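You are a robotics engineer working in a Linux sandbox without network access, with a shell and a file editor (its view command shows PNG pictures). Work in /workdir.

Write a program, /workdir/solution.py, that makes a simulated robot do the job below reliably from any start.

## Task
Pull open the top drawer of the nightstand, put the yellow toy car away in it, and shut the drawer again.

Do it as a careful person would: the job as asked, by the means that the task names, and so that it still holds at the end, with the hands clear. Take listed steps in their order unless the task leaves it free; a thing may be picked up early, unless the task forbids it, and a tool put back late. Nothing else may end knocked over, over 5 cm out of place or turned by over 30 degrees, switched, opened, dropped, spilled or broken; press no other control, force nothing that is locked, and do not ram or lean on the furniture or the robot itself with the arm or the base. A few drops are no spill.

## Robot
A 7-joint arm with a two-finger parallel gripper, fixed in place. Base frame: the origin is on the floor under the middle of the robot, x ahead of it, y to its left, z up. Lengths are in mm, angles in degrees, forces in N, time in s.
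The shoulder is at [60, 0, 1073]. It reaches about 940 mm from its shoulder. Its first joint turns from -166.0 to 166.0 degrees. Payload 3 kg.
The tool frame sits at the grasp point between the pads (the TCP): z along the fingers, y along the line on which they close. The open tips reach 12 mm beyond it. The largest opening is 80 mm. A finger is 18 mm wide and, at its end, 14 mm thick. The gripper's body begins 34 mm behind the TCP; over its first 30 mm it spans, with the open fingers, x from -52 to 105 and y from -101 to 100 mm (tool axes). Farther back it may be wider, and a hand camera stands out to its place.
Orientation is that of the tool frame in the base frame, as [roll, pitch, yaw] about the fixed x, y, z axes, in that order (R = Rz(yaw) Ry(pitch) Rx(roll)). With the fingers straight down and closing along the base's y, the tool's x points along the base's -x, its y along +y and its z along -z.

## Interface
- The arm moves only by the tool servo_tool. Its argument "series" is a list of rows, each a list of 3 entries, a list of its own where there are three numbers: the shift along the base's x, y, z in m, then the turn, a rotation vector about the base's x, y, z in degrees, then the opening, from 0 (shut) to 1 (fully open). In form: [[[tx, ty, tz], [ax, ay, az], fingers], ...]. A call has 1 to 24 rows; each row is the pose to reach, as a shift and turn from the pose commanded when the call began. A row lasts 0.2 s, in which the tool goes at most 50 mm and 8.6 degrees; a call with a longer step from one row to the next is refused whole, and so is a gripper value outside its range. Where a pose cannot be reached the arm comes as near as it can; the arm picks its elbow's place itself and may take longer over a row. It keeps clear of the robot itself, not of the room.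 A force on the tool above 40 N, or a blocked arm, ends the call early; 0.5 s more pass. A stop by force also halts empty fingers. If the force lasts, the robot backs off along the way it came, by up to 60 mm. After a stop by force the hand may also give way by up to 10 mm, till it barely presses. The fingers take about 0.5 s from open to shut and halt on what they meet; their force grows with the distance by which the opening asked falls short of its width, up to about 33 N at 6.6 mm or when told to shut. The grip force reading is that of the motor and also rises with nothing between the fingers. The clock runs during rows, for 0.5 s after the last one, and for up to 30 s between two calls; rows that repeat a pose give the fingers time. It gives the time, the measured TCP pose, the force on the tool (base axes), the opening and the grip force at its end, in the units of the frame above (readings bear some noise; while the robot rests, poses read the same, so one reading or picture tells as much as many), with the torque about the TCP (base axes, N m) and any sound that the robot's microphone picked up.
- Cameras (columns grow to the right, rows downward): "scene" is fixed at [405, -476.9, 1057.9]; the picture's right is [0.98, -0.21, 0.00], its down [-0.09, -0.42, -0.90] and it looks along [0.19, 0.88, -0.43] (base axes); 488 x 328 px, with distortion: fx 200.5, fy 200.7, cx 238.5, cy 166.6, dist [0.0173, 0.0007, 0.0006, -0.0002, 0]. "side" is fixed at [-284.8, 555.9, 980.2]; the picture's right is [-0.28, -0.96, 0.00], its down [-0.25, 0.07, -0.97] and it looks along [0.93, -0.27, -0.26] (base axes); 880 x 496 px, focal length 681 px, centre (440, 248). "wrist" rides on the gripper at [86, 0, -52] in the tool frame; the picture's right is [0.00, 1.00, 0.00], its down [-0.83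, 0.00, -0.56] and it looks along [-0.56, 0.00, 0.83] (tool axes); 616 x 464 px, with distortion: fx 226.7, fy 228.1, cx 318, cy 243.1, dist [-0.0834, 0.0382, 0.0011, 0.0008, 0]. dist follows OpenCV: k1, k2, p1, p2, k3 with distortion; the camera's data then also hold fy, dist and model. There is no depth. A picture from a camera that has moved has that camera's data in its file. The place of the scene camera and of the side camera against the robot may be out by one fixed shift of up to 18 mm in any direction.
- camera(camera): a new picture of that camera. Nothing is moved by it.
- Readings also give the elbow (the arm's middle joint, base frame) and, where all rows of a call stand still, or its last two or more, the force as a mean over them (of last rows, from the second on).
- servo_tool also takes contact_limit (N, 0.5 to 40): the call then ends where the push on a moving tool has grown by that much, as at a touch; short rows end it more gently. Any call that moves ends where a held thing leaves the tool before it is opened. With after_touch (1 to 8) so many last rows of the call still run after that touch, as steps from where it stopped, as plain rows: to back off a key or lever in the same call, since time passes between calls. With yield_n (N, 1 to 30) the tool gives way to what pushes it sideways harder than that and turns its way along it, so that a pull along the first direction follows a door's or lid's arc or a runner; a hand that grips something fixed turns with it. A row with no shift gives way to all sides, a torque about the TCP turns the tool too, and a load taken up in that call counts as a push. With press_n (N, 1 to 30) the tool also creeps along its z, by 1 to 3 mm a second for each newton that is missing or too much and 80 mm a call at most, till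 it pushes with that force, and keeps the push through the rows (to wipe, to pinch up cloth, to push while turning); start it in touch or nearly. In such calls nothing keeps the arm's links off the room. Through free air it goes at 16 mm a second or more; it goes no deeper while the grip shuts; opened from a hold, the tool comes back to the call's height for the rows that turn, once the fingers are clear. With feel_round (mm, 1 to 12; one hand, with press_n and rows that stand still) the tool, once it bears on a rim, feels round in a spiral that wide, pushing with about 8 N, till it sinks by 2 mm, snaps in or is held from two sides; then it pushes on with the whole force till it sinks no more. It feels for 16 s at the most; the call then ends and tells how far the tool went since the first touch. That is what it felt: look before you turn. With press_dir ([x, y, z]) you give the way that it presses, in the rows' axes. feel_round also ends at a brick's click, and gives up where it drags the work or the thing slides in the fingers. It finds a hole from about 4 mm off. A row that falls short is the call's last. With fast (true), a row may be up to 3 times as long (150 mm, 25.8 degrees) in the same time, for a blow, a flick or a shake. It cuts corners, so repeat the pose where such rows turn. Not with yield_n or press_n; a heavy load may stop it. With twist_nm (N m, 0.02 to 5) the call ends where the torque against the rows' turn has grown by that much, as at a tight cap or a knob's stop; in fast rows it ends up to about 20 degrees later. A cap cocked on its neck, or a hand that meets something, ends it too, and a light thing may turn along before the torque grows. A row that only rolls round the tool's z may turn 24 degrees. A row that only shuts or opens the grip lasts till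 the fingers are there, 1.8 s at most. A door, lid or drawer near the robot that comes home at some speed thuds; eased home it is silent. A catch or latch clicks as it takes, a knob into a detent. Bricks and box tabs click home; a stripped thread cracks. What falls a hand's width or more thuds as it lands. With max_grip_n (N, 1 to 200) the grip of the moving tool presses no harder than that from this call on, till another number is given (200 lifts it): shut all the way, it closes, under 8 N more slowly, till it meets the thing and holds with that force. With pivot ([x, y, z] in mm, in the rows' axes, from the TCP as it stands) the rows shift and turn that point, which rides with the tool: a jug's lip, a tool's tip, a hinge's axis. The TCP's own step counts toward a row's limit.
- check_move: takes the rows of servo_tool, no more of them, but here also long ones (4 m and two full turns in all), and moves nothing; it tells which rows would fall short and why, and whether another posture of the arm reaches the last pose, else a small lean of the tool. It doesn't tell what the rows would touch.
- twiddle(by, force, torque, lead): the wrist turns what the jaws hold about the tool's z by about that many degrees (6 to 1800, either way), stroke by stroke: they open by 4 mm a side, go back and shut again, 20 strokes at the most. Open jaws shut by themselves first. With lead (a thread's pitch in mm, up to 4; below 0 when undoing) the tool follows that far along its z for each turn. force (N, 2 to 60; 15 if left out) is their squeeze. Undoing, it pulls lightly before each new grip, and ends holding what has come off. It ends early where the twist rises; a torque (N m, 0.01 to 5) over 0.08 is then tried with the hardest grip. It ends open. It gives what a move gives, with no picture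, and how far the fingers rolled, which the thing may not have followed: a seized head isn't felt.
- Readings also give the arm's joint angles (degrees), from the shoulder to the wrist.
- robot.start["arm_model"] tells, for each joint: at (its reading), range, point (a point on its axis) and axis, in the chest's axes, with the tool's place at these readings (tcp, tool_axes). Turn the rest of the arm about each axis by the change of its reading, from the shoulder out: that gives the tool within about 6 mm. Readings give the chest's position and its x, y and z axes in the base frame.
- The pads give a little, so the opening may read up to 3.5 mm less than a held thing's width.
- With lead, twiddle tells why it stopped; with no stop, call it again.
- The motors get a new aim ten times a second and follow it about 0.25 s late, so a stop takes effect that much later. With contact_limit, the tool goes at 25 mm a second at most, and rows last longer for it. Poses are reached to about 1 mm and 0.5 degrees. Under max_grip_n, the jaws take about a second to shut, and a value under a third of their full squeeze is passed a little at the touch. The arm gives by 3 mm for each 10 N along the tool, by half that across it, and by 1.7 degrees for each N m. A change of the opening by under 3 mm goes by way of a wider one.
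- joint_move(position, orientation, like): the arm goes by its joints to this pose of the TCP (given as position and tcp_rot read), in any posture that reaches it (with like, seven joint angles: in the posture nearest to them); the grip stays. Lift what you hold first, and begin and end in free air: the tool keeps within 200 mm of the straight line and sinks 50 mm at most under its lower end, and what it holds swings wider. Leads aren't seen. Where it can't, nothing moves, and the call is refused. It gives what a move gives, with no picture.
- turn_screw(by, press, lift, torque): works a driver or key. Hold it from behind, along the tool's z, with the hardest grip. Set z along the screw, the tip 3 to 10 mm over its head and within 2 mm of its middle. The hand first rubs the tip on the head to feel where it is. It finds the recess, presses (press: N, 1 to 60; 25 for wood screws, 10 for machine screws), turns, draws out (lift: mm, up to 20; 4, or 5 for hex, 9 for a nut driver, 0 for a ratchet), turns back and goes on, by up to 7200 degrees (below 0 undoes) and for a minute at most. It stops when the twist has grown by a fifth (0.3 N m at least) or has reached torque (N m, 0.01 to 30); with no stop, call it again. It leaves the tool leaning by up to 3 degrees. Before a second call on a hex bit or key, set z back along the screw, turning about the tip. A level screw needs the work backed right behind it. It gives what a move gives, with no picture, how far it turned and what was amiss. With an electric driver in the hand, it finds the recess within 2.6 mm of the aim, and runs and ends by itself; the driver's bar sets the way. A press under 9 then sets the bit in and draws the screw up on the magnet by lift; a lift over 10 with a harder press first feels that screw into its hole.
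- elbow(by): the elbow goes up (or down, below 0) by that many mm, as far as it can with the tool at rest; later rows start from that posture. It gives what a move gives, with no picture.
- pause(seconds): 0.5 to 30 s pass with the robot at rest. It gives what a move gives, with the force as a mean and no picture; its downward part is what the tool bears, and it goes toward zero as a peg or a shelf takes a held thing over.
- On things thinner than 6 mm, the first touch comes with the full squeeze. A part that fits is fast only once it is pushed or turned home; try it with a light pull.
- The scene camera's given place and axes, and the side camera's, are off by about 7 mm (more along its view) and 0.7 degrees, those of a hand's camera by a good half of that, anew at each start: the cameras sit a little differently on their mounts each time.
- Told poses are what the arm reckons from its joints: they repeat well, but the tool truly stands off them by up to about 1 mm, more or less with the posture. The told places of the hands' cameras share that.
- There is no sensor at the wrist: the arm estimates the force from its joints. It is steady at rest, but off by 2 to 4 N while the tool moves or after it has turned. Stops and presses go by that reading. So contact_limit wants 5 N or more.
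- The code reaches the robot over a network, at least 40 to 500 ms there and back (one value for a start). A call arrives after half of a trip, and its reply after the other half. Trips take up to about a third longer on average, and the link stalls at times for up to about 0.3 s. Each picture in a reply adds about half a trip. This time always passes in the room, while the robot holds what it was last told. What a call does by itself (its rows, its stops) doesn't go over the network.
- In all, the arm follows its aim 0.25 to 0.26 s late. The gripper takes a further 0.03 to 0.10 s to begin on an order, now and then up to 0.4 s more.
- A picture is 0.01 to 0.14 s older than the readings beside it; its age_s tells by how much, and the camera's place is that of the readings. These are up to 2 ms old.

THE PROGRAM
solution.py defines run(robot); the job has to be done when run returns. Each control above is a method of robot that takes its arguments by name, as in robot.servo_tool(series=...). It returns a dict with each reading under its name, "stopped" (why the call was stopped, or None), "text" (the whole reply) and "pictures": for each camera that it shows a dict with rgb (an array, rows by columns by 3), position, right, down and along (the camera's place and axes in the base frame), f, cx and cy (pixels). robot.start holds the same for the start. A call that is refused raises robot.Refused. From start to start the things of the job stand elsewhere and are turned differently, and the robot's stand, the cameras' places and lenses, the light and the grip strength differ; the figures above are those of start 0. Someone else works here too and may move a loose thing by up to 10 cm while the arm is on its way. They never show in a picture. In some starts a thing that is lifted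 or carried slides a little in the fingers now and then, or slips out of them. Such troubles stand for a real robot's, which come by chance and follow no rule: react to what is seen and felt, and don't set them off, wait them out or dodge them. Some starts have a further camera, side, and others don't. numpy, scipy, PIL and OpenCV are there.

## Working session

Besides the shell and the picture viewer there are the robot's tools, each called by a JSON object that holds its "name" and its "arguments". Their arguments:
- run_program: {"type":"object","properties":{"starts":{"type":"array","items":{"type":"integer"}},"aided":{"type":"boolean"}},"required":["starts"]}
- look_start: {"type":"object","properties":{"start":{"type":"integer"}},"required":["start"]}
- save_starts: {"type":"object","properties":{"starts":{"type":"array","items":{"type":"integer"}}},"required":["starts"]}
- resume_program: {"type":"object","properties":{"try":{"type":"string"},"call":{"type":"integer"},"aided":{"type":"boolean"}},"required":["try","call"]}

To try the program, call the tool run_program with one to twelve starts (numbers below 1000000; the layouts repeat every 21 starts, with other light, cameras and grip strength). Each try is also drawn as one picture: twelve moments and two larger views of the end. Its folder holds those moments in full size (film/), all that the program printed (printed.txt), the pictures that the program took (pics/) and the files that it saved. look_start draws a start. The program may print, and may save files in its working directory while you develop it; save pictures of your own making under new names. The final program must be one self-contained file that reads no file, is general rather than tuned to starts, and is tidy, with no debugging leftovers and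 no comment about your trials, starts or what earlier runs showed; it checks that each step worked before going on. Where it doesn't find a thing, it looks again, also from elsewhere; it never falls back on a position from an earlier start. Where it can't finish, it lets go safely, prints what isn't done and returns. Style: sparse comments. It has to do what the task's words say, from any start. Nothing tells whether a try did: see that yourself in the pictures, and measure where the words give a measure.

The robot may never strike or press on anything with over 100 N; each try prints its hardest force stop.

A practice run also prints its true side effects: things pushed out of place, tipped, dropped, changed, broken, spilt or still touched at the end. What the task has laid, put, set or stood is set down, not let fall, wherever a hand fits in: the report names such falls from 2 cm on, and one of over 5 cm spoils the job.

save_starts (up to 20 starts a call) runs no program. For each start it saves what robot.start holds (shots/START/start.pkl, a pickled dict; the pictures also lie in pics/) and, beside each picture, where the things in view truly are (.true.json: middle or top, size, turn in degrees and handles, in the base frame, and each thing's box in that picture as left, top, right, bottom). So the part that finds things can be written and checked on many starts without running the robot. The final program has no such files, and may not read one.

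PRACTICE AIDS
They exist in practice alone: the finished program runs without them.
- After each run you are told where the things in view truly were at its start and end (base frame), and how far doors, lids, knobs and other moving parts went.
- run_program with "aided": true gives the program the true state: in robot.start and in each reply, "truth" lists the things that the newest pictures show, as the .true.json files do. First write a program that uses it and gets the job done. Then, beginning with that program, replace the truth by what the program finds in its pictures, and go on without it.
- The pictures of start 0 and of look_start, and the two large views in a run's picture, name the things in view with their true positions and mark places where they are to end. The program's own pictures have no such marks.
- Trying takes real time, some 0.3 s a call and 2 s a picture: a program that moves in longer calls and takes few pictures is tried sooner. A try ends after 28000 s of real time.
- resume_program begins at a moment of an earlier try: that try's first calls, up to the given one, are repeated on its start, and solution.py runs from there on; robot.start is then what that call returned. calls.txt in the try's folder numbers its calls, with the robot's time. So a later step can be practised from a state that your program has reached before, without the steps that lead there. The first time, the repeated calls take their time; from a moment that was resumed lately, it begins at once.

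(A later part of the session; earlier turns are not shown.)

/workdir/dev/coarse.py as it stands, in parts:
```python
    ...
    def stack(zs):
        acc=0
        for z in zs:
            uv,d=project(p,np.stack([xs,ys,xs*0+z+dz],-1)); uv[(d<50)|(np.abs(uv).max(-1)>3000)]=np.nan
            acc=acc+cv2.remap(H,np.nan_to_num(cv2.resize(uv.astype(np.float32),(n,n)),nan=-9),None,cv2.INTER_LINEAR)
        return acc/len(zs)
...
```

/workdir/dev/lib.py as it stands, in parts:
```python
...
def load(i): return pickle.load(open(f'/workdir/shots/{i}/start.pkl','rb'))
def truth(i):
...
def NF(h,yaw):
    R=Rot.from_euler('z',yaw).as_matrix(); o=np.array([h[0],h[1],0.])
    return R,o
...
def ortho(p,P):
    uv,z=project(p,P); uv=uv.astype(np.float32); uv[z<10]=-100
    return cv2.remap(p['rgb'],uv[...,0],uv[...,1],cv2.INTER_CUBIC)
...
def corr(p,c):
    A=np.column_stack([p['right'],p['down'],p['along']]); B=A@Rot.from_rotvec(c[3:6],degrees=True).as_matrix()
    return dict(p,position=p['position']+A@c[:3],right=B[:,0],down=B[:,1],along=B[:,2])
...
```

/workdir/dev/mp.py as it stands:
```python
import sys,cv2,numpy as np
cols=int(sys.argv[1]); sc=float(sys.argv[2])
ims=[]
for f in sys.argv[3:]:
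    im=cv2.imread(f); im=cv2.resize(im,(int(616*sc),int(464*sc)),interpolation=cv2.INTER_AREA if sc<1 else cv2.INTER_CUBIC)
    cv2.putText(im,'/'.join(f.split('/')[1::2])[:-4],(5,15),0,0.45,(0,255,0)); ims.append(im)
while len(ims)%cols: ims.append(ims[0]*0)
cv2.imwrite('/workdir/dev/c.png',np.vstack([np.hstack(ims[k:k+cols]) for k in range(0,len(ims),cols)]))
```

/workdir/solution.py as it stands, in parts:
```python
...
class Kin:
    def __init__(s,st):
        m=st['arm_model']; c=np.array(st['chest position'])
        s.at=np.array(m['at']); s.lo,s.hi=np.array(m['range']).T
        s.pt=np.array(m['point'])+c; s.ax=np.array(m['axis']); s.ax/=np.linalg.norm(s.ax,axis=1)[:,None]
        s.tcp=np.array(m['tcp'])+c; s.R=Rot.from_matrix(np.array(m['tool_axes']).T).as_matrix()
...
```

```bash
cd /workdir && mkdir -p src && cat > src/a_head.py <<'E'
"""Open the nightstand's top drawer, put the yellow toy car in it and shut it again.

Lengths are in mm and angles in degrees. The nightstand's frame has its origin on the floor
under the middle of the shut top handle: u points into the nightstand, v to the left, z up.
"""
import cv2
import numpy as np
from scipy import ndimage
from scipy.optimize import least_squares
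from scipy.spatial.transform import Rotation

X, Y, Z = np.eye(3)

TOP, TOP_UNDER, TOP_FRONT, TOP_BACK, TOP_HALF = 691.0, 654.4, 16.5, 395.0, 276.7
FRONT, DRAWER_HALF, TRAVEL = 28.3, 184.8, 250.0
GAP_HEIGHTS = (619.7, 465.1, 431.1, 280.1, 246.5, 93.0)
BAR_HEIGHTS = (542.0, 356.0, 170.0)
BAR_LENGTH = 168.0
DRAWER_FLOOR = 480.0
MAX_OPENING = 80.0
FINGER_ROW = 295  # the hand fills the wrist picture below this row


class Failed(Exception):
    pass


def rot(axis, degrees):
    a = np.radians(degrees)
    k = np.array([[0, -axis[2], axis[1]], [axis[2], 0, -axis[0]], [-axis[1], axis[0], 0]])
    return np.eye(3) + np.sin(a) * k + (1 - np.cos(a)) * k @ k


def turn_between(start, end):
    return Rotation.from_matrix(end @ start.T).as_rotvec(degrees=True)


def heading(vector):
    return np.degrees(np.arctan2(vector[1], vector[0]))


def asin(value):
    return np.degrees(np.arcsin(np.clip(value, -1, 1)))


def beyond(value, limit):
    return np.maximum(value - limit, 0)


def tool_axes(azimuth, pitch, camera_ahead):
    """Fingers toward azimuth, pitched down from level, closing horizontally."""
    level = np.column_stack([Z, -Y, X] if camera_ahead else [-Z, Y, X])
    return rot(Z, azimuth) @ rot(Y, pitch) @ level


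E
cat > src/b_room.py <<'E'
# ---------------------------------------------------------------- room and clearances

def box(u, v, z, margin):
    return [np.mean(u), np.mean(v), np.mean(z), np.ptp(u) / 2, np.ptp(v) / 2, np.ptp(z) / 2, 0, margin]


def turned_box(middle, size, z, yaw, margin):
    return [*middle[:2], np.mean(z), size[0] / 2, size[1] / 2, np.ptp(z) / 2, yaw, margin]


ROBOT_STAND = [box((-330, 150), (-118, 118), (678, 742), 12), box((-100, 135), (-95, 95), (0, 1000), 10)]
KEEP_OUT = {
    "nightstand": box((TOP_FRONT, TOP_BACK), (-TOP_HALF, TOP_HALF), (TOP_UNDER, TOP), 0.5),
    "carcass": box((FRONT - 3, TOP_BACK), (-270, 270), (0, TOP_UNDER), 4),
    "book": turned_box((193, -33), (220, 280), (TOP, 735), -65, 3),
    "box": turned_box((208, -4), (140, 224), (735, 835), -65, 6),
    "white car": turned_box((100, -93), (72, 30), (735, 755), 118, 8),
    "cap": box((50, 320), (70, 290), (TOP, 880), 10),
    "clock": box((338, 395), (-265, -120), (TOP, 890), 8),
    "lamp": box((59, 370), (-106, 204), (1005, 2000), 15),
    "wall": box((380, 900), (-2000, 2000), (0, 2000), 10),
    "bed": box((-1700, 400), (-1500, -385), (0, 680), 15),
    "pillows": box((-1700, 400), (-1500, -435), (0, 920), 15),
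    "cushion": box((-400, 100), (-1500, -560), (0, 1000), 15),
    "chair": box((-350, 400), (390, 1200), (0, 1000), 15),
}


def box_distances(points, boxes):
    d = points[:, None] - boxes[:, :3]
    c, s = np.cos(np.radians(boxes[:, 6])), np.sin(np.radians(boxes[:, 6]))
    local = np.stack([c * d[..., 0] + s * d[..., 1], c * d[..., 1] - s * d[..., 0], d[..., 2]], -1)
    out = np.abs(local) - boxes[:, 3:6]
    return np.linalg.norm(np.maximum(out, 0), axis=-1) + np.minimum(out.max(-1), 0) - boxes[:, 7]


class Nightstand:
    def __init__(self, x, y, yaw):
        self.origin = np.array([x, y, 0.0])
        self.yaw = yaw
        self.axes = rot(Z, yaw)
        self.inward = self.axes[:, 0]

    def to_base(self, points):
        return np.asarray(points, float) @ self.axes.T + self.origin

    def to_local(self, points):
        return (np.asarray(points, float) - self.origin) @ self.axes

    def handle(self, out):
        return self.to_base([-out, 0, BAR_HEIGHTS[0]])

    def obstacles(self, out, with_handle=True):
        """Boxes in the base frame, with the drawer pulled out by `out`."""
        face, height = FRONT - out, GAP_HEIGHTS[1::-1]
        boxes = list(KEEP_OUT.values()) + [
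            box((face, face + 20), (-DRAWER_HALF, DRAWER_HALF), height, 5),
            box((face, FRONT), (-DRAWER_HALF, 25 - DRAWER_HALF), height, 8),
            box((face, FRONT), (DRAWER_HALF - 25, DRAWER_HALF), height, 8),
            box((face, FRONT), (-DRAWER_HALF, DRAWER_HALF), (height[0], DRAWER_FLOOR), 0),
            box((-10, FRONT), (-85, 85), (0, BAR_HEIGHTS[1] + 10), 8),
        ]
        if with_handle:
            boxes.append(box((-out - 10, face), (-85, 85), (BAR_HEIGHTS[0] - 10, BAR_HEIGHTS[0] + 10), 3))
        boxes = np.array(boxes, float)
        boxes[:, :3] = self.to_base(boxes[:, :3])
        boxes[:, 6] += self.yaw
        return np.vstack([boxes, ROBOT_STAND])


def hand_spheres():
    """Spheres (x, y, z, radius) in the tool frame, and how each moves with the opening."""
    body = [(x, y, -41, 7.5) for x in (-13, 13) for y in np.linspace(-94, 94, 25)]
    body += [(0, y, z, 26) for y in np.linspace(-77, 77, 9) for z in (-59, -78)]
    body += [(x, y, z, 12) for x in (-14, 14) for y in (-90, 90) for z in (-60, -75, -90)]
    body += [(-45, y, z, 8) for y in (-7, 7) for z in (-60, -80)]
    body += [(88, 0, -58, 21), (60, 0, -75, 14), (0, 60, -118, 32), (0, -60, -118, 32)]
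    body += [(0, 0, -135, 50), (0, 0, -185, 52), (0, 0, -240, 56)]
    finger = [(x, y, z, 3.3) for x in (-6, 6) for y in (3, 11) for z in (0, 9)]
    finger += [(x, y, z, 5) for x in (-6, 6) for y, z in ((13, -10), (20, -24))]
    fingers = [(x, side * y, z, r) for side in (-1, 1) for x, y, z, r in finger]
    spheres = np.array(body + fingers, float)
    spread = np.zeros_like(spheres)
    spread[len(body):, 1] = np.sign(spheres[len(body):, 1]) / 2
    return spheres, spread


HAND, HAND_SPREAD = hand_spheres()
# back along the forearm from the wrist, sideways along the sixth axis, radius
FOREARM = np.array([(0, 0, 58), (0, 78, 54), (90, 85, 42), (160, 55, 48), (230, 0, 60), (330, 0, 66)], float)


E
cat > src/c_arm.py <<'E'
# ---------------------------------------------------------------- arm

class Arm:
    def __init__(self, robot):
        self.robot = robot
        self.state = robot.start
        self.opening = MAX_OPENING
        model, chest = robot.start["arm_model"], np.array(robot.start["chest position"])
        self.zero = np.array(model["at"])
        self.low, self.high = np.array(model["range"]).T
        self.points = np.array(model["point"]) + chest
        self.joint_axes = np.array([a / np.linalg.norm(a) for a in model["axis"]])
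        self.zero_tcp = np.array(model["tcp"]) + chest
        self.zero_axes = Rotation.from_matrix(np.transpose(model["tool_axes"])).as_matrix()
        self.shoulder = self.points[0]

    @property
    def tcp(self):
        return np.array(self.state["position"], float)

    @property
    def axes(self):
        return Rotation.from_euler("xyz", self.state["tcp_rot"], degrees=True).as_matrix()

    @property
    def joints(self):
        return np.array(self.state["joint angles"], float)

    @property
    def width(self):
        return self.state["width"]

    def forward(self, joints):
        """TCP, tool axes, and a point on and the direction of each joint's axis."""
        turn, shift, points, axes = np.eye(3), np.zeros(3), [], []
        for point, axis, angle in zip(self.points, self.joint_axes, joints - self.zero):
            points.append(turn @ point + shift)
            axes.append(turn @ axis)
            turn = turn @ rot(axis, angle)
            shift = points[-1] - turn @ point
        return turn @ self.zero_tcp + shift, turn @ self.zero_axes, points, axes

    def clearances(self, joints, boxes, opening):
        """TCP, tool axes and the room left between the arm and each box."""
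        tcp, axes, points, pivots = self.forward(joints)
        hand = HAND + HAND_SPREAD * opening
        forearm = points[5] - FOREARM[:, :1] * pivots[4] + FOREARM[:, 1:2] * pivots[5]
        centres = np.vstack([hand[:, :3] @ axes.T + tcp, forearm])
        radii = np.r_[hand[:, 3], FOREARM[:, 2]]
        return tcp, axes, (box_distances(centres, boxes) - radii[:, None]).min(0)

    def solve(self, residual, seeds):
        """Joint angles (of one or several postures in a row) with the least residual, and its cost."""
        count = len(seeds[0]) // 7
        low, high = np.tile(self.low + 0.5, count), np.tile(self.high - 0.5, count)
        fits = [least_squares(residual, np.clip(seed, low + 1, high - 1), bounds=(low, high),
                              x_scale=10, ftol=1e-4, max_nfev=70) for seed in seeds]
        best = min(fits, key=lambda fit: fit.cost)
        return best.x, best.cost

    def strain(self, joints):
        """Residuals that keep the elbow up and the joints off their ends."""
        near_end = beyond(np.maximum(self.low - joints, joints - self.high), -10)
        return np.r_[joints[2] * 0.04, near_end * 0.15]

    def posture(self, tcp, axes, boxes, seeds, room=25):
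        """A posture close to the given pose that leaves room around the arm."""
        def residual(joints):
            at, turned, clear = self.clearances(joints, boxes, self.opening)
            return np.r_[(at - tcp) * 0.1, turn_between(turned, axes) * 0.2, beyond(room, clear), self.strain(joints)]
        return self.solve(residual, seeds)[0]

    def route(self, goal, boxes, room=25):
        """Waypoints in joint space that lead to goal clear of the boxes."""
        start = self.joints
        ends = [(q, self.clearances(q, boxes, self.opening)[2]) for q in (start, goal)]

        def free(a, b):
            for q in np.linspace(a, b, int(np.abs(b - a).max() / 2) + 3)[1:]:
                needed = np.min([clear - 1.5 + 0.3 * np.abs(q - end).max() for end, clear in ends], axis=0)
                if (self.clearances(q, boxes, self.opening)[2] < np.minimum(needed, room)).any():
                    return False
            return True

        if free(start, goal):
            return [goal]
        rng = np.random.default_rng(0)
        vias = start + (goal - start) * rng.uniform(0, 1, (1500, 1))
        vias += rng.normal(size=(1500, 7)) * rng.uniform(0.1, 1, (1500, 1)) * [15, 25, 8, 25, 30, 25, 30]
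        vias = np.clip(vias, self.low + 5, self.high - 5)
        for via in sorted(vias, key=lambda q: np.linalg.norm(q - start) + np.linalg.norm(goal - q)):
            if free(via, start) and free(via, goal):
                return [via, goal]
        raise Failed("no clear way for the arm")

    def travel(self, goal, boxes):
        for waypoint in self.route(goal, boxes):
            steps = int(np.ceil((np.abs(waypoint - self.joints) / [50, 40, 50, 50, 60, 60, 100]).max()))
            for joints in np.linspace(self.joints, waypoint, steps + 1)[1:]:
                tcp, axes = self.forward(joints)[:2]
                self.state = self.robot.joint_move(
                    position=tcp.tolist(), like=joints.tolist(),
                    orientation=Rotation.from_matrix(axes).as_euler("xyz", degrees=True).tolist())
                if self.state["stopped"]:
                    raise Failed("the arm was stopped on its way")

    def move(self, tcp, axes=None, step=25, **options):
        """Straight move in rows of `step` mm. Returns why it was stopped, or None."""
        axes = self.axes if axes is None else axes
        for _ in range(6):
            shift, turn = tcp - self.tcp, turn_between(self.axes, axes)
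            count = int(max(np.linalg.norm(shift) / step, np.linalg.norm(turn) / 6)) + 1
            rows = [[(shift * k / count / 1000).tolist(), (turn * k / count).tolist(), self.opening / MAX_OPENING]
                    for k in range(1, min(count, 24) + 1)]
            self.state = self.robot.servo_tool(series=rows, **options)
            if self.state["stopped"] or count <= 24:
                break
        return self.state["stopped"]

    def fingers(self, opening, **options):
        self.opening = opening
        self.state = self.robot.servo_tool(series=[[[0, 0, 0], [0, 0, 0], opening / MAX_OPENING]] * 2, **options)

    def picture(self, camera="wrist"):
        return self.robot.camera(camera=camera)["pictures"][camera]


E
cat > src/d_vision.py <<'E'
# ---------------------------------------------------------------- cameras

def project(picture, points):
    d = np.asarray(points, float) - picture["position"]
    depth = d @ picture["along"]
    safe = np.maximum(depth, 1e-3)
    x, y = np.clip(d @ picture["right"] / safe, -3, 3), np.clip(d @ picture["down"] / safe, -3, 3)
    k1, k2, p1, p2, k3 = picture.get("dist", np.zeros(5))
    r2 = np.minimum(x * x + y * y, 3.5)
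    gain = 1 + k1 * r2 + k2 * r2 ** 2 + k3 * r2 ** 3
    column = picture["f"] * (x * gain + 2 * p1 * x * y + p2 * (r2 + 2 * x * x)) + picture["cx"]
    row = picture.get("fy", picture["f"]) * (y * gain + p1 * (r2 + 2 * y * y) + 2 * p2 * x * y) + picture["cy"]
    return np.stack([column, row], -1), depth


def in_view(picture, pixels, depth):
    rows, columns = picture["rgb"].shape[:2]
    return (depth > 20) & (pixels > 5).all(-1) & (pixels < [columns - 6, rows - 6]).all(-1)


def remounted(picture, mount):
    """The picture with its camera shifted and turned (in its own axes) by the mount's error."""
    axes = np.column_stack([picture["right"], picture["down"], picture["along"]])
    right, down, along = (axes @ Rotation.from_rotvec(mount[3:], degrees=True).as_matrix()).T
    return dict(picture, position=picture["position"] + axes @ mount[:3], right=right, down=down, along=along)


def log_grey(picture):
    return np.log(picture["rgb"].astype(np.float32).mean(2) + 8)


# ---------------------------------------------------------------- finding the nightstand

CELL, POOL = 3.0, 3
SEARCH_YAW, SEARCH_V, SEARCH_U = np.arange(-135, 135, 1.5), np.arange(-801, 801, CELL), np.arange(351, 999, CELL)


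def front_votes(picture, lift=0.0):
    """How well each pose (yaw, v, u) explains the dark drawer gaps and the bright handle bars."""
    grey = log_grey(picture)
    ridge = cv2.GaussianBlur(grey, (0, 0), 0.7) - cv2.GaussianBlur(grey, (0, 0), 2.0)
    ridge = np.clip(ridge / np.sqrt(cv2.GaussianBlur(ridge ** 2, (0, 0), 5) + 0.008 ** 2), -2, 2)
    knots = np.arange(-1100, 1101, 8 * CELL)
    xs, ys = np.meshgrid(knots, knots)
    corner = knots[0] - 3.5 * CELL

    def from_above(heights):
        total = 0
        for z in heights:
            pixels, depth = project(picture, np.stack([xs, ys, np.full_like(xs, z + lift)], -1))
            pixels[depth < 50] = np.nan
            pixels = cv2.resize(pixels.astype(np.float32), None, fx=8, fy=8)
            total = total + cv2.remap(ridge, np.nan_to_num(pixels, nan=-9), None, cv2.INTER_LINEAR)
        return total / len(heights)

    def support(response):
        return np.sqrt(np.maximum(response + 0.1, 0))

    maps = np.dstack([from_above(GAP_HEIGHTS[:5]), from_above(BAR_HEIGHTS),
                      from_above(np.r_[470:620:15, 285:430:15, 100:245:30])])
    half, votes = round(DRAWER_HALF / CELL), []
    for yaw in SEARCH_YAW:
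        turn = rot(Z, yaw)[:2, :2]
        warp = np.c_[turn, (turn @ [SEARCH_U[0], SEARCH_V[0]] - corner) / CELL]
        level, bars, upright = cv2.split(cv2.warpAffine(
            maps, warp, (len(SEARCH_U), len(SEARCH_V)), flags=cv2.INTER_LINEAR | cv2.WARP_INVERSE_MAP))
        gaps = support(-cv2.blur(level, (1, 2 * half)))
        gaps *= support(-(np.roll(upright, half, 0) + np.roll(upright, -half, 0)) / 2)
        bars = cv2.dilate(cv2.blur(bars, (1, round(BAR_LENGTH / CELL))), np.ones((1, 3)))
        score = np.roll(gaps, -round(FRONT / CELL), 1) * support(bars)
        eye_u, eye_v = picture["position"][:2] @ turn
        score *= SEARCH_U - eye_u > 80 + 0.25 * np.abs(SEARCH_V[:, None] - eye_v)  # not seen edge-on
        votes.append(cv2.dilate(score, np.ones((POOL, POOL)))[1::POOL, 1::POOL].copy())
    return np.array(votes)


def tolerant_votes(picture, on_wrist):
    if on_wrist:
        votes = front_votes(picture)
        return 0.8 * ndimage.maximum_filter(votes, 3) + 0.2 * votes
    votes = np.max([front_votes(picture, lift) for lift in (-14, 0, 14)], axis=0)
    return 0.9 * ndimage.maximum_filter(votes, (5, 9, 9)) + 0.1 * votes


def front_lines():
    """Points on the front's lines, their directions, and whether each is a dark gap or an edge."""
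    lines = [((FRONT, -175, z), (FRONT, 175, z), 16, True) for z in GAP_HEIGHTS[:5]]
    lines += [((TOP_FRONT, -270, z), (TOP_FRONT, 270, z), 20, False) for z in (TOP, TOP_UNDER)]
    for side in (-1, 1):
        for upper, lower in zip(GAP_HEIGHTS[::2], GAP_HEIGHTS[1::2]):
            lines.append(((FRONT, side * DRAWER_HALF, upper - 8), (FRONT, side * DRAWER_HALF, lower + 8), 10, True))
        lines.append(((TOP_FRONT + 10, side * TOP_HALF, TOP), (TOP_FRONT + 200, side * TOP_HALF, TOP), 10, False))
    points = np.vstack([np.linspace(a, b, n) for a, b, n, _ in lines])
    directions = np.vstack([[np.sign(np.subtract(b, a))] * n for a, b, n, _ in lines])
    return points, directions, np.concatenate([[gap] * n for _, _, n, gap in lines])


def trace_lines(picture, points, directions, is_gap, reach):
    """The nearest line pixel within `reach` of each point, the line's normal there, and a weight."""
    pixels, depth = project(picture, points)
    along = project(picture, points + directions)[0] - pixels
    along /= np.linalg.norm(along, axis=1, keepdims=True) + 1e-9
    normal = along[:, ::-1] * [1, -1]
    offsets = np.arange(-reach - 4, reach + 4.01, 0.25)
    grid = (pixels[:, None, None] + offsets[:, None, None] * normal[:, None, None]
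            + np.arange(-3.0, 4.0)[:, None] * along[:, None, None])
    profile = ndimage.map_coordinates(log_grey(picture), [grid[..., 1], grid[..., 0]], order=1, mode="nearest").mean(2)
    valley = ndimage.gaussian_filter1d(profile - profile.mean(1, keepdims=True), 4, order=2) * 16
    edge = np.abs(ndimage.gaussian_filter1d(profile, 4, order=1)) * 4
    response, offsets = np.where(is_gap[:, None], valley, edge)[:, 16:-16], offsets[16:-16]
    peak, strength = response.argmax(1), response.max(1)
    seen = in_view(picture, pixels, depth) & (pixels[:, 1] < FINGER_ROW)
    found = seen & (peak > 0) & (peak < len(offsets) - 1) & (strength > 0.008)
    return pixels + normal * offsets[peak, None], normal, np.minimum(strength / 0.03, 1) * found, seen


def fit_front(stand, mount, pictures):
    """Refine the nightstand's pose and the wrist camera's mount. Also gives the share of gaps that fit."""
    points, directions, is_gap = front_lines()
    values = np.r_[stand.origin[:2], stand.yaw, mount]

    def misses(values):
        placed = Nightstand(*values[:3]).to_base(points)
        return np.array([((project(remounted(picture, values[3:]), placed)[0] - pixels) * normal).sum(1)
                         for picture, (pixels, normal, _, _) in zip(pictures, traces)])

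    for reach in (6, 4, 3, 2, 2):
        stand = Nightstand(*values[:3])
        traces = [trace_lines(remounted(picture, values[3:]), stand.to_base(points), directions @ stand.axes.T,
                              is_gap, reach) for picture in pictures]
        weights = np.array([trace[2] for trace in traces])
        values = least_squares(lambda v: np.r_[(misses(v) * weights).ravel(), v[3:6] / 5, v[6:] / 0.6],
                               values, loss="soft_l1", f_scale=0.3).x
    seen = np.array([trace[3] for trace in traces]) & is_gap
    fitting = (np.abs(misses(values)) < 1) & (weights > 0) & seen
    return Nightstand(*values[:3]), values[3:], fitting.sum() / max(seen.sum(), 1)


E
cat > src/f_job.py <<'E'
# ---------------------------------------------------------------- the job

PULL = 240.0
HANDLE_OPENING = 40.0


class Job:
    def __init__(self, robot):
        self.arm = Arm(robot)
        self.cameras = robot.start["pictures"]
        self.stand = None
        self.mount = np.zeros(6)
        self.views = []
        self.out = 0.0

    def boxes(self):
        return self.stand.obstacles(self.out)

    def look(self):
        return remounted(self.arm.picture(), self.mount)

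    def go(self, local, azimuth, pitch, camera_ahead=False):
        tcp = self.stand.to_base(local)
        seed = [heading(tcp - self.arm.shoulder), 30, 0, 110, 0, 35, -170 if camera_ahead else 0]
        axes = tool_axes(self.stand.yaw + azimuth, pitch, camera_ahead)
        self.arm.travel(self.arm.posture(tcp, axes, self.boxes(), [seed]), self.boxes())

    def refine(self):
        self.views.append(self.arm.picture())
        self.stand, self.mount, share = fit_front(self.stand, self.mount, self.views)
        return share

    def find_nightstand(self):
        arm = self.arm
        votes = sum(tolerant_votes(picture, name == "wrist") for name, picture in self.cameras.items())

        def best():
            cell = np.unravel_index(votes.argmax(), votes.shape)
            yaw = SEARCH_YAW[cell[0]]
            x, y, _ = rot(Z, yaw) @ [SEARCH_U[cell[2] * POOL + 1], SEARCH_V[cell[1] * POOL + 1], 0]
            self.stand = Nightstand(x, y, yaw)
            return cell

        best()
        azimuth = heading(self.stand.origin - arm.shoulder)
        for azimuth in (azimuth, 0, 45, -45, 90, -90):
            arm.travel(np.array([azimuth, -18, 0, 140, 0, 48, 0], float), np.array(ROBOT_STAND))
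            latest = tolerant_votes(arm.picture(), True)
            votes = votes + latest
            if latest[best()] > max(0.45, 0.8 * latest.max()):
                break
        else:
            raise Failed("the nightstand was not found")
        for side in (1, -1):
            self.go((-180, side * 70, 770), -side * 15, 80)
            self.views.append(arm.picture())
            votes = votes + 2 * tolerant_votes(self.views[-1], True)
        best()
        self.stand, self.mount, share = fit_front(self.stand, self.mount, self.views)
        if share < 0.5:
            raise Failed("the drawer fronts were not made out")

    def plan_handle(self):
        """Postures that hold the bar the same way with the drawer shut and pulled out."""
        arm, stand = self.arm, self.stand
        shut, pulled = stand.obstacles(0, False), stand.obstacles(PULL, False)

        def residual(both):
            tcp, axes, clear = arm.clearances(both[:7], shut, HANDLE_OPENING)
            end, end_axes, end_clear = arm.clearances(both[7:], pulled, HANDLE_OPENING)
            off, (_, closing, along) = (tcp - stand.handle(0)) @ stand.axes, axes.T @ stand.axes
            pitch = np.degrees(np.arctan2(-along[2], along[0]))
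            depth = off @ rot(Y, pitch)[:, 0]
            return np.r_[closing[1] * 300, off @ closing * 3, (depth - 1) * 0.8, off[1] * 0.06,
                         beyond(abs(off[1]), 24), (pitch - 10) * 0.1, along[1] * 2,
                         (end - tcp + stand.inward * PULL + axes[:, 2] * 35) * 0.5, turn_between(axes, end_axes),
                         beyond(6, clear), beyond(15, end_clear) * 0.3, arm.strain(both[:7]), arm.strain(both[7:])]

        azimuth = heading(stand.origin - arm.shoulder)
        seeds = [[azimuth - side * 15, 85, 0, 70, side * 145, 55, roll, azimuth - side * 25, 78, 0, 115, side * 135, 85, roll]
                 for side in (-1, 1) for roll in (-90, 90)]
        both, cost = arm.solve(residual, seeds)
        return both[:7], both[7:], cost

E
cat > dev/hook.py <<'E'

import pickle as _pk, time as _time
np.set_printoptions(precision=1, suppress=True, linewidth=200)
_LOG = []
def log(*a):
    with open('log.txt', 'a') as f: print(*a, file=f)
class Spy:
    def __init__(s, r): s.r = r; s.start = r.start; s.Refused = r.Refused; s.truth = {}; s.n = 0; s.note(r.start)
    def note(s, r):
        for t in r.get('truth', []) or []:
            if t['name'] == 'top nightstand drawer': s.truth['drawer'] = t
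            if t['name'] == 'toy car' and t['centre'][2] not in (747, 826): s.truth['car'] = t
    def __getattr__(s, name):
        def call(**kw):
            try: r = getattr(s.r, name)(**kw)
            except s.r.Refused as e:
                log('REFUSED', name, str(e)[:300]); raise
            s.note(r)
            if name == 'camera':
                s.n += 1; _pk.dump((r['pictures'][kw['camera']], dict(s.truth)), open('shot%02d.pkl' % s.n, 'wb'))
                c = s.truth.get('car', {}); log('shot', s.n, kw['camera'], c.get('centre', ''), c.get('yaw', ''), c.get('tilt', ''), s.truth.get('drawer', {}).get('now', ''))
            elif 'position' in r:
                extra = [l for l in r['text'].split('\n') if l.split(':')[0] not in ('t', 'position', 'tcp_rot', 'wrist_force', 'wrist_torque', 'width', 'grip_force', 'joint angles', 'elbow', 'chest position', 'chest axes', "joints allow a turn about the tool's z of", 'stops so far')]
                log(name[:5], r['t'], r['position'], np.round(r['joint angles']).astype(int), 'F', r['wrist_force'], 'w', r['width'], r['grip_force'], ' | '.join(extra)[:260])
            return r
        return call
E
cat > dev/e2.py <<'E'
def run(robot):
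    robot=Spy(robot); j=Job(robot); a=j.arm
    j.find_nightstand(); log('stand',j.stand.origin,j.stand.yaw,j.mount,robot.truth['drawer']['handles'])
    qg,qe,c=j.plan_handle(); log(qg,qe,c)
    p,R=a.forward(qg)[:2]
    a.fingers(HANDLE_OPENING)
    a.travel(a.posture(p-j.stand.inward*110,R,j.boxes(),[(qg+qe)/2]),j.boxes())
    sh=j.refine(); log('stand',j.stand.origin,j.stand.yaw,j.mount,sh)
    qg,qe,c=j.plan_handle(); log(qg,qe,c)
    p,R=a.forward(qg)[:2]; log('grasp',p)
    a.move(p-R[:,2]*35,R); a.move(p,R,step=6,contact_limit=12); a.picture()
    a.fingers(0); a.picture(); a.picture('side')
    for d in (20,120,240): 
        if a.move(p-j.stand.inward*d,R,step=10): return
    j.out=240
    a.fingers(HANDLE_OPENING)
    a.move(a.tcp-R[:,2]*35); a.picture()
    j.go((-150,0,780),0,90); a.picture()
    j.go((-150,0,780),0,60,True); a.picture(); a.picture('side')
    car=j.stand.to_local(robot.truth['car']['centre']); az=heading(j.stand.to_base(car)-a.shoulder)-j.stand.yaw
    a.fingers(80)
    j.go(car-rot(Z,az)@X*90+[0,0,130],az,50,True); a.picture(); a.picture('side')
    j.go(car-rot(Z,az)@X*40+[0,0,55],az,50,True); a.picture(); a.picture('side')
E
cat src/[a-f]_*.py dev/hook.py dev/e2.py > solution.py; python3 -c "import solution"
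```

```text
(no output)
```

{"name": "run_program", "arguments": {"starts": [20], "aided": true}}

```text
start 20: the program ran to its end; ended at 67 s after 40 calls; force stops 0; side effects: none; picture: runs/004_start20/film.png
truly, at the start (base frame, mm): top nightstand drawer middle [633.0, 734.0, 523.0], slid to -0.0 (shut 0.0, open 250.0); toy car middle [732.0, 492.0, 703.0], turned 83.0 degrees
truly, at the end (base frame, mm): top nightstand drawer middle [465.0, 565.0, 523.0], slid to 238.4 (shut 0.0, open 250.0); toy car middle [732.0, 492.0, 703.0], turned 83.0 degrees; top nightstand drawer top [489.0, 590.0, 486.0], turned -45.0 degrees; rear wheel middle [729.0, 471.0, 697.0], turned to 0.0 degrees (shut 0.0, open 360.0); front wheel middle [734.0, 513.0, 697.0], turned to 0.0 degrees (shut 0.0, open 360.0); rear wheel middle [676.0, 619.0, 742.0], turned to 0.0 degrees (shut 0.0, open 360.0); toy car middle [656.0, 626.0, 747.0], turned 163.0 degrees; front wheel middle [636.0, 632.0, 742.0], turned to 0.0 degrees (shut 0.0, open 360.0); front wheel middle [644.0, 682.0, 821.0], turned to -0.0 degrees (shut 0.0, open 360.0); toy car middle [641.0, 703.0, 826.0], turned -83.0 degrees; rear wheel middle [639.0, 724.0, 821.0], turned to -0.0 degrees (shut 0.0, open 360.0); big book middle [679.0, 734.0, 713.0], turned -20.0 degrees; wooden box middle [669.0, 765.0, 768.0], turned -20.0 degrees; watch strap middle [605.0, 559.0, 487.0], turned to 0.0 degrees (shut 0.0, open 80.0); wooden lid middle [669.0, 765.0, 806.0], turned -20.0 degrees; watch strap middle [586.0, 577.0, 487.0], turned to 0.0 degrees (shut 0.0, open 80.0)
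truly, parts that move: top nightstand drawer slides from 0 (shut) to 250 (open) mm: -0 at the start, -0 to 239.4 on the way, 238.4 at the end; front wheel turns from 0 (shut) to 360 (open) degrees: -0 at the start, -0 to -0 on the way, -0 at the end; front wheel turns from 0 (shut) to 360 (open) degrees: 0 at the start, 0 to 0 on the way, 0 at the end; rear wheel turns from 0 (shut) to 360 (open) degrees: -0 at the start, -0 to -0 on the way, -0 at the end; rear wheel turns from 0 (shut) to 360 (open) degrees: 0 at the start, 0 to 0 on the way, 0 at the end; rear wheel turns from 0 (shut) to 360 (open) degrees: -0 at the start, -0 to -0 on the way, -0 at the end; rear wheel turns from 0 (shut) to 360 (open) degrees: 0 at the start, 0 to 0 on the way, 0 at the end; front wheel turns from 0 (shut) to 360 (open) degrees: 0 at the start, 0 to 0 on the way, 0 at the end
```

```bash
cd /workdir && cut -c1-220 runs/004_start20/log.txt; python3 dev/mp.py 3 1 $(ls runs/004_start20/pics/*_wrist.png | tail -n +2 | sed -n '1p;4,5p;7,20p') $(ls runs/004_start20/pics/*_side.png | tail -1)
```

```text
joint 7.8 [339.6, 380.7, 1076.8] [ 53 -18   1 140   0  48   0] F [-3.8, -2.9, 0.1] w 80.0 0.0 
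shot 1 wrist [732.0, 492.0, 703.0] 83.0 0 -0.0
joint 10.5 [370.6, 483.8, 948.9] [ 57  10   0 128  -8  34  24] F [-0.6, -1.0, 0.4] w 80.0 0.2 
joint 12.1 [345.0, 550.3, 769.7] [ 63  38   0 115 -17  19  48] F [-0.3, -2.9, -0.4] w 80.0 0.0 
shot 2 wrist [732.0, 492.0, 703.0] 83.0 0 -0.0
joint 15.4 [443.8, 451.3, 770.5] [ 50  35   0 123   7  12 -17] F [-1.8, -2.7, 0.2] w 80.0 0.1 
shot 3 wrist [732.0, 492.0, 703.0] 83.0 0 -0.0
stand [520.3 620.    0. ] 45.2258281244338 [-0.9 -1.2  6.3  0.5 -0.1  0. ] [[519.0, 620.0, 542.0]]
[  55.4   98.5   -3.8   47.1 -162.6   42.7   83.3] [  72.    75.3   -5.   117.2 -154.3   85.9   99.5] 8.315789587951585
servo 19.7 [443.6, 451.4, 770.3] [ 50  35   0 123   7  12 -17] F [-0.6, -2.2, -0.5] w 40.0 0.1 mean force: [-0.46, -2.31, -0.8]
joint 21.9 [415.2, 423.8, 651.8] [ 56  51  -4 110 -47  29  21] F [-2.6, -3.8, -1.1] w 40.0 0.1 
joint 23.9 [472.3, 416.5, 585.9] [  63   68   -8   98 -101   46   59] F [-1.7, -2.7, -2.0] w 40.0 0.0 
joint 26.0 [457.3, 523.6, 542.7] [  69   83  -12   86 -156   62   96] F [-0.7, -4.3, 0.2] w 40.0 0.0 
shot 4 wrist [732.0, 492.0, 703.0] 83.0 0 -0.0
stand [521.2 620.2   0. ] 45.28339574890995 [-1.6 -0.8  6.2  0.4 -0.1 -0.1] 0.8562091503267973
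[  54.3   98.4   -1.8   46.8 -161.2   42.    79.8] [  78.8   75.6   -8.7  116.6 -148.3   81.3  102.9] 9.52197648616438
grasp [536.1 601.2 542.8]
servo 30.5 [511.0, 578.1, 551.5] [  64   90  -12   66 -155   49   90] F [-0.3, -4.4, -1.6] w 40.0 0.0 
servo 32.5 [535.5, 601.8, 542.3] [  55   99   -2   46 -160   42   80] F [-0.7, 0.2, -2.4] w 40.0 0.0 
shot 5 wrist [732.0, 492.0, 703.0] 83.0 0 -0.0
servo 34.9 [535.7, 601.6, 541.8] [  55   99   -2   46 -161   42   80] F [-1.3, -1.0, 0.1] w 10.2 21.6 mean force: [-0.82, -0.12, -0.54]
shot 6 wrist [732.0, 492.0, 703.0] 83.0 0 0.0
shot 7 side [732.0, 492.0, 703.0] 83.0 0 0.0
servo 36.5 [522.3, 588.0, 541.7] [  60   94   -8   57 -158   46   86] F [0.4, 4.9, -8.9] w 10.2 22.0 
servo 39.4 [451.0, 516.3, 541.9] [  66   82   -8   89 -157   64   92] F [-1.4, 5.3, -12.6] w 10.2 22.0 
servo 42.4 [366.1, 431.9, 542.0] [  70   76   -5  111 -154   80   97] F [-2.4, 6.6, -15.8] w 10.2 21.8 
servo 45.2 [366.9, 432.3, 540.7] [  70   77   -5  110 -154   80   97] F [0.3, 0.8, 0.1] w 40.3 0.1 mean force: [-0.27, -0.35, -0.6]
servo 46.3 [341.9, 407.2, 554.3] [  71   74   -4  118 -153   85   98] F [0.7, 0.9, 0.2] w 40.3 0.0 
shot 8 wrist [732.0, 492.0, 703.0] 83.0 0 
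joint 49.1 [374.5, 274.7, 555.5] [  64   69   -1  118 -108   67   70] F [-1.3, 2.6, -1.6] w 40.3 0.0 
joint 51.2 [364.6, 347.5, 628.2] [ 60  54   0 114 -54  50  40] F [-0.8, 1.4, -0.4] w 40.3 0.1 
joint 53.3 [415.5, 513.6, 780.6] [ 55  39   0 109   0  32  10] F [-0.1, 2.1, 1.1] w 40.3 0.0 
shot 9 wrist [732.0, 492.0, 703.0] 83.0 0 
joint 56.2 [404.3, 535.5, 774.1] [ 57  39   1 114  10  17 -58] F [-1.5, 0.6, -0.7] w 40.3 0.1 
joint 58.6 [405.9, 536.2, 773.7] [  58   40    1  118   17    1 -124] F [-0.4, -0.3, 0.8] w 40.3 0.0 
joint 61.0 [416.0, 513.8, 780.0] [  66   40   -6  124   17  -14 -181] F [-2.2, 0.9, -2.5] w 40.3 0.0 
shot 10 wrist [732.0, 492.0, 703.0] 83.0 0 
shot 11 side [732.0, 492.0, 703.0] 83.0 0 
servo 62.6 [416.1, 513.9, 779.9] [  66   40   -6  124   17  -14 -180] F [-2.3, 1.0, -2.8] w 80.0 0.0 mean force: [-2.14, 1.15, -2.72]
joint 64.3 [659.5, 438.9, 833.3] [  36   46    0  105   -1  -11 -180] F [-3.3, 0.0, -0.7] w 80.0 0.0 
shot 12 wrist [732.0, 492.0, 703.0] 83.0 0 
shot 13 side [732.0, 492.0, 703.0] 83.0 0 
joint 66.9 [700.0, 468.3, 757.9] [  30   64    1   79  -51   -4 -135] F [-2.7, -0.3, -0.6] w 80.0 0.0 
shot 14 wrist [732.0, 492.0, 703.0] 83.0 0 
shot 15 side [732.0, 492.0, 703.0] 83.0 0 
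```

View /workdir/dev/c.png

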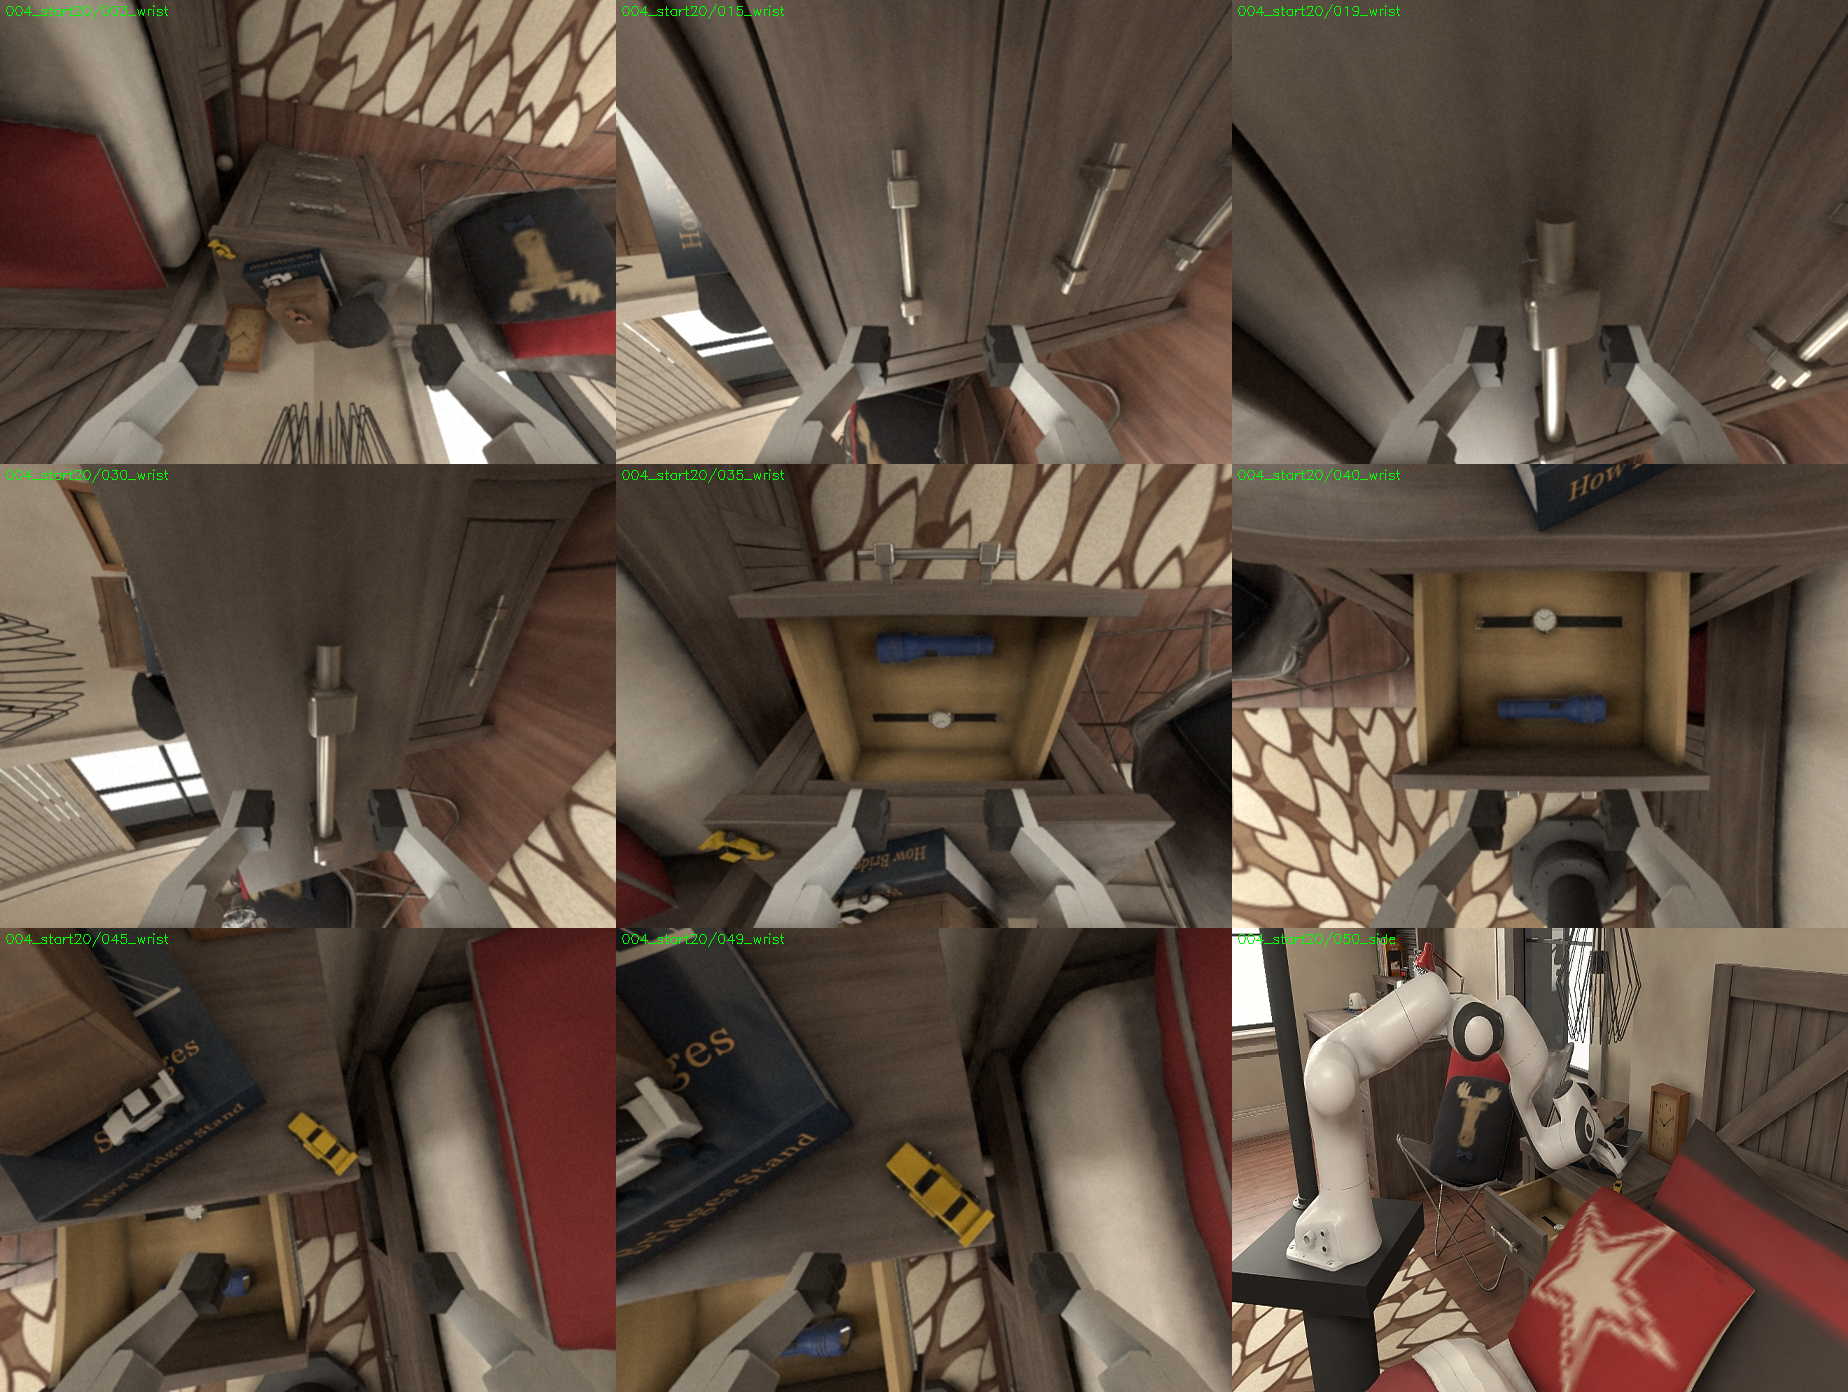

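```bash
cd /workdir && cat > dev/o3.py <<'E'
from lib import *
out=[]
h,yaw,car=truth(20);R,o=NF(np.array([520,620.3]),yaw)
M=np.array([-1.6,-0.8,6.2,0.4,-0.1,-0.1])
def grid(im,xs,ys,g):
    for k,x in enumerate(xs):
        if abs((x+g/2)%g-g/2)<1e-6: im[:,k]=im[:,k]*.7+np.array([0,76,0]); cv2.putText(im,str(int(round(x))),(k-14,12),0,0.35,(0,255,0))
    for k,y in enumerate(ys):
        if abs((y+g/2)%g-g/2)<1e-6: im[k]=im[k]*.7+np.array([0,76,0]); cv2.putText(im,str(int(round(y))),(2,k+4),0,0.35,(0,255,0))
def view(n,val,xs,ys,R=R,o=o,g=50):
    p=corr(pickle.load(open(f'runs/004_start20/shot{n:02d}.pkl','rb'))[0],M)
    a,b=np.meshgrid(xs,ys);k=a*0+val
    P=np.stack([b,a,k],-1)@R.T+o
    im=np.clip(ortho(p,P)[:,:,::-1]*1.7,0,255).astype(np.uint8).copy();grid(im,xs,ys,g)
    cv2.putText(im,f'{n} z={val}',(200,35),0,.6,(0,255,255),2); out.append(im)
ar=lambda a,st,n:a+st*np.arange(n)*1.
for n,z in ((9,486),(10,486),(9,600),(10,600)): view(n,z,ar(200,-.5,800),ar(60,-.5,640))
cv2.imwrite('dev/c.png',np.vstack([np.hstack(out[k:k+2]) for k in (0,2)]))
out=[]
C=Rot.from_euler('z',83+90,degrees=True).as_matrix()
for n in (14,12,9): view(n,703,ar(50,-.2,500),ar(35,-.2,350),C,np.array([732,492,0]),10)
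cv2.imwrite('dev/c2.png',np.hstack(out))
E
python3 dev/o3.py; python3 - <<'E'
import pickle
print(pickle.load(open('/workdir/runs/004_start20/shot10.pkl','rb'))[1])
E
```

```text
{'drawer': {'name': 'top nightstand drawer', 'top': [489.0, 590.0, 486.0], 'size': [306.0, 286.0], 'yaw': -45.0}, 'car': {'name': 'toy car', 'centre': [732.0, 492.0, 703.0], 'size': [72.0, 28.0, 16.0], 'yaw': 83.0, 'tilt': 0, 'foot_top_z': [695.0, 711.0]}}
```

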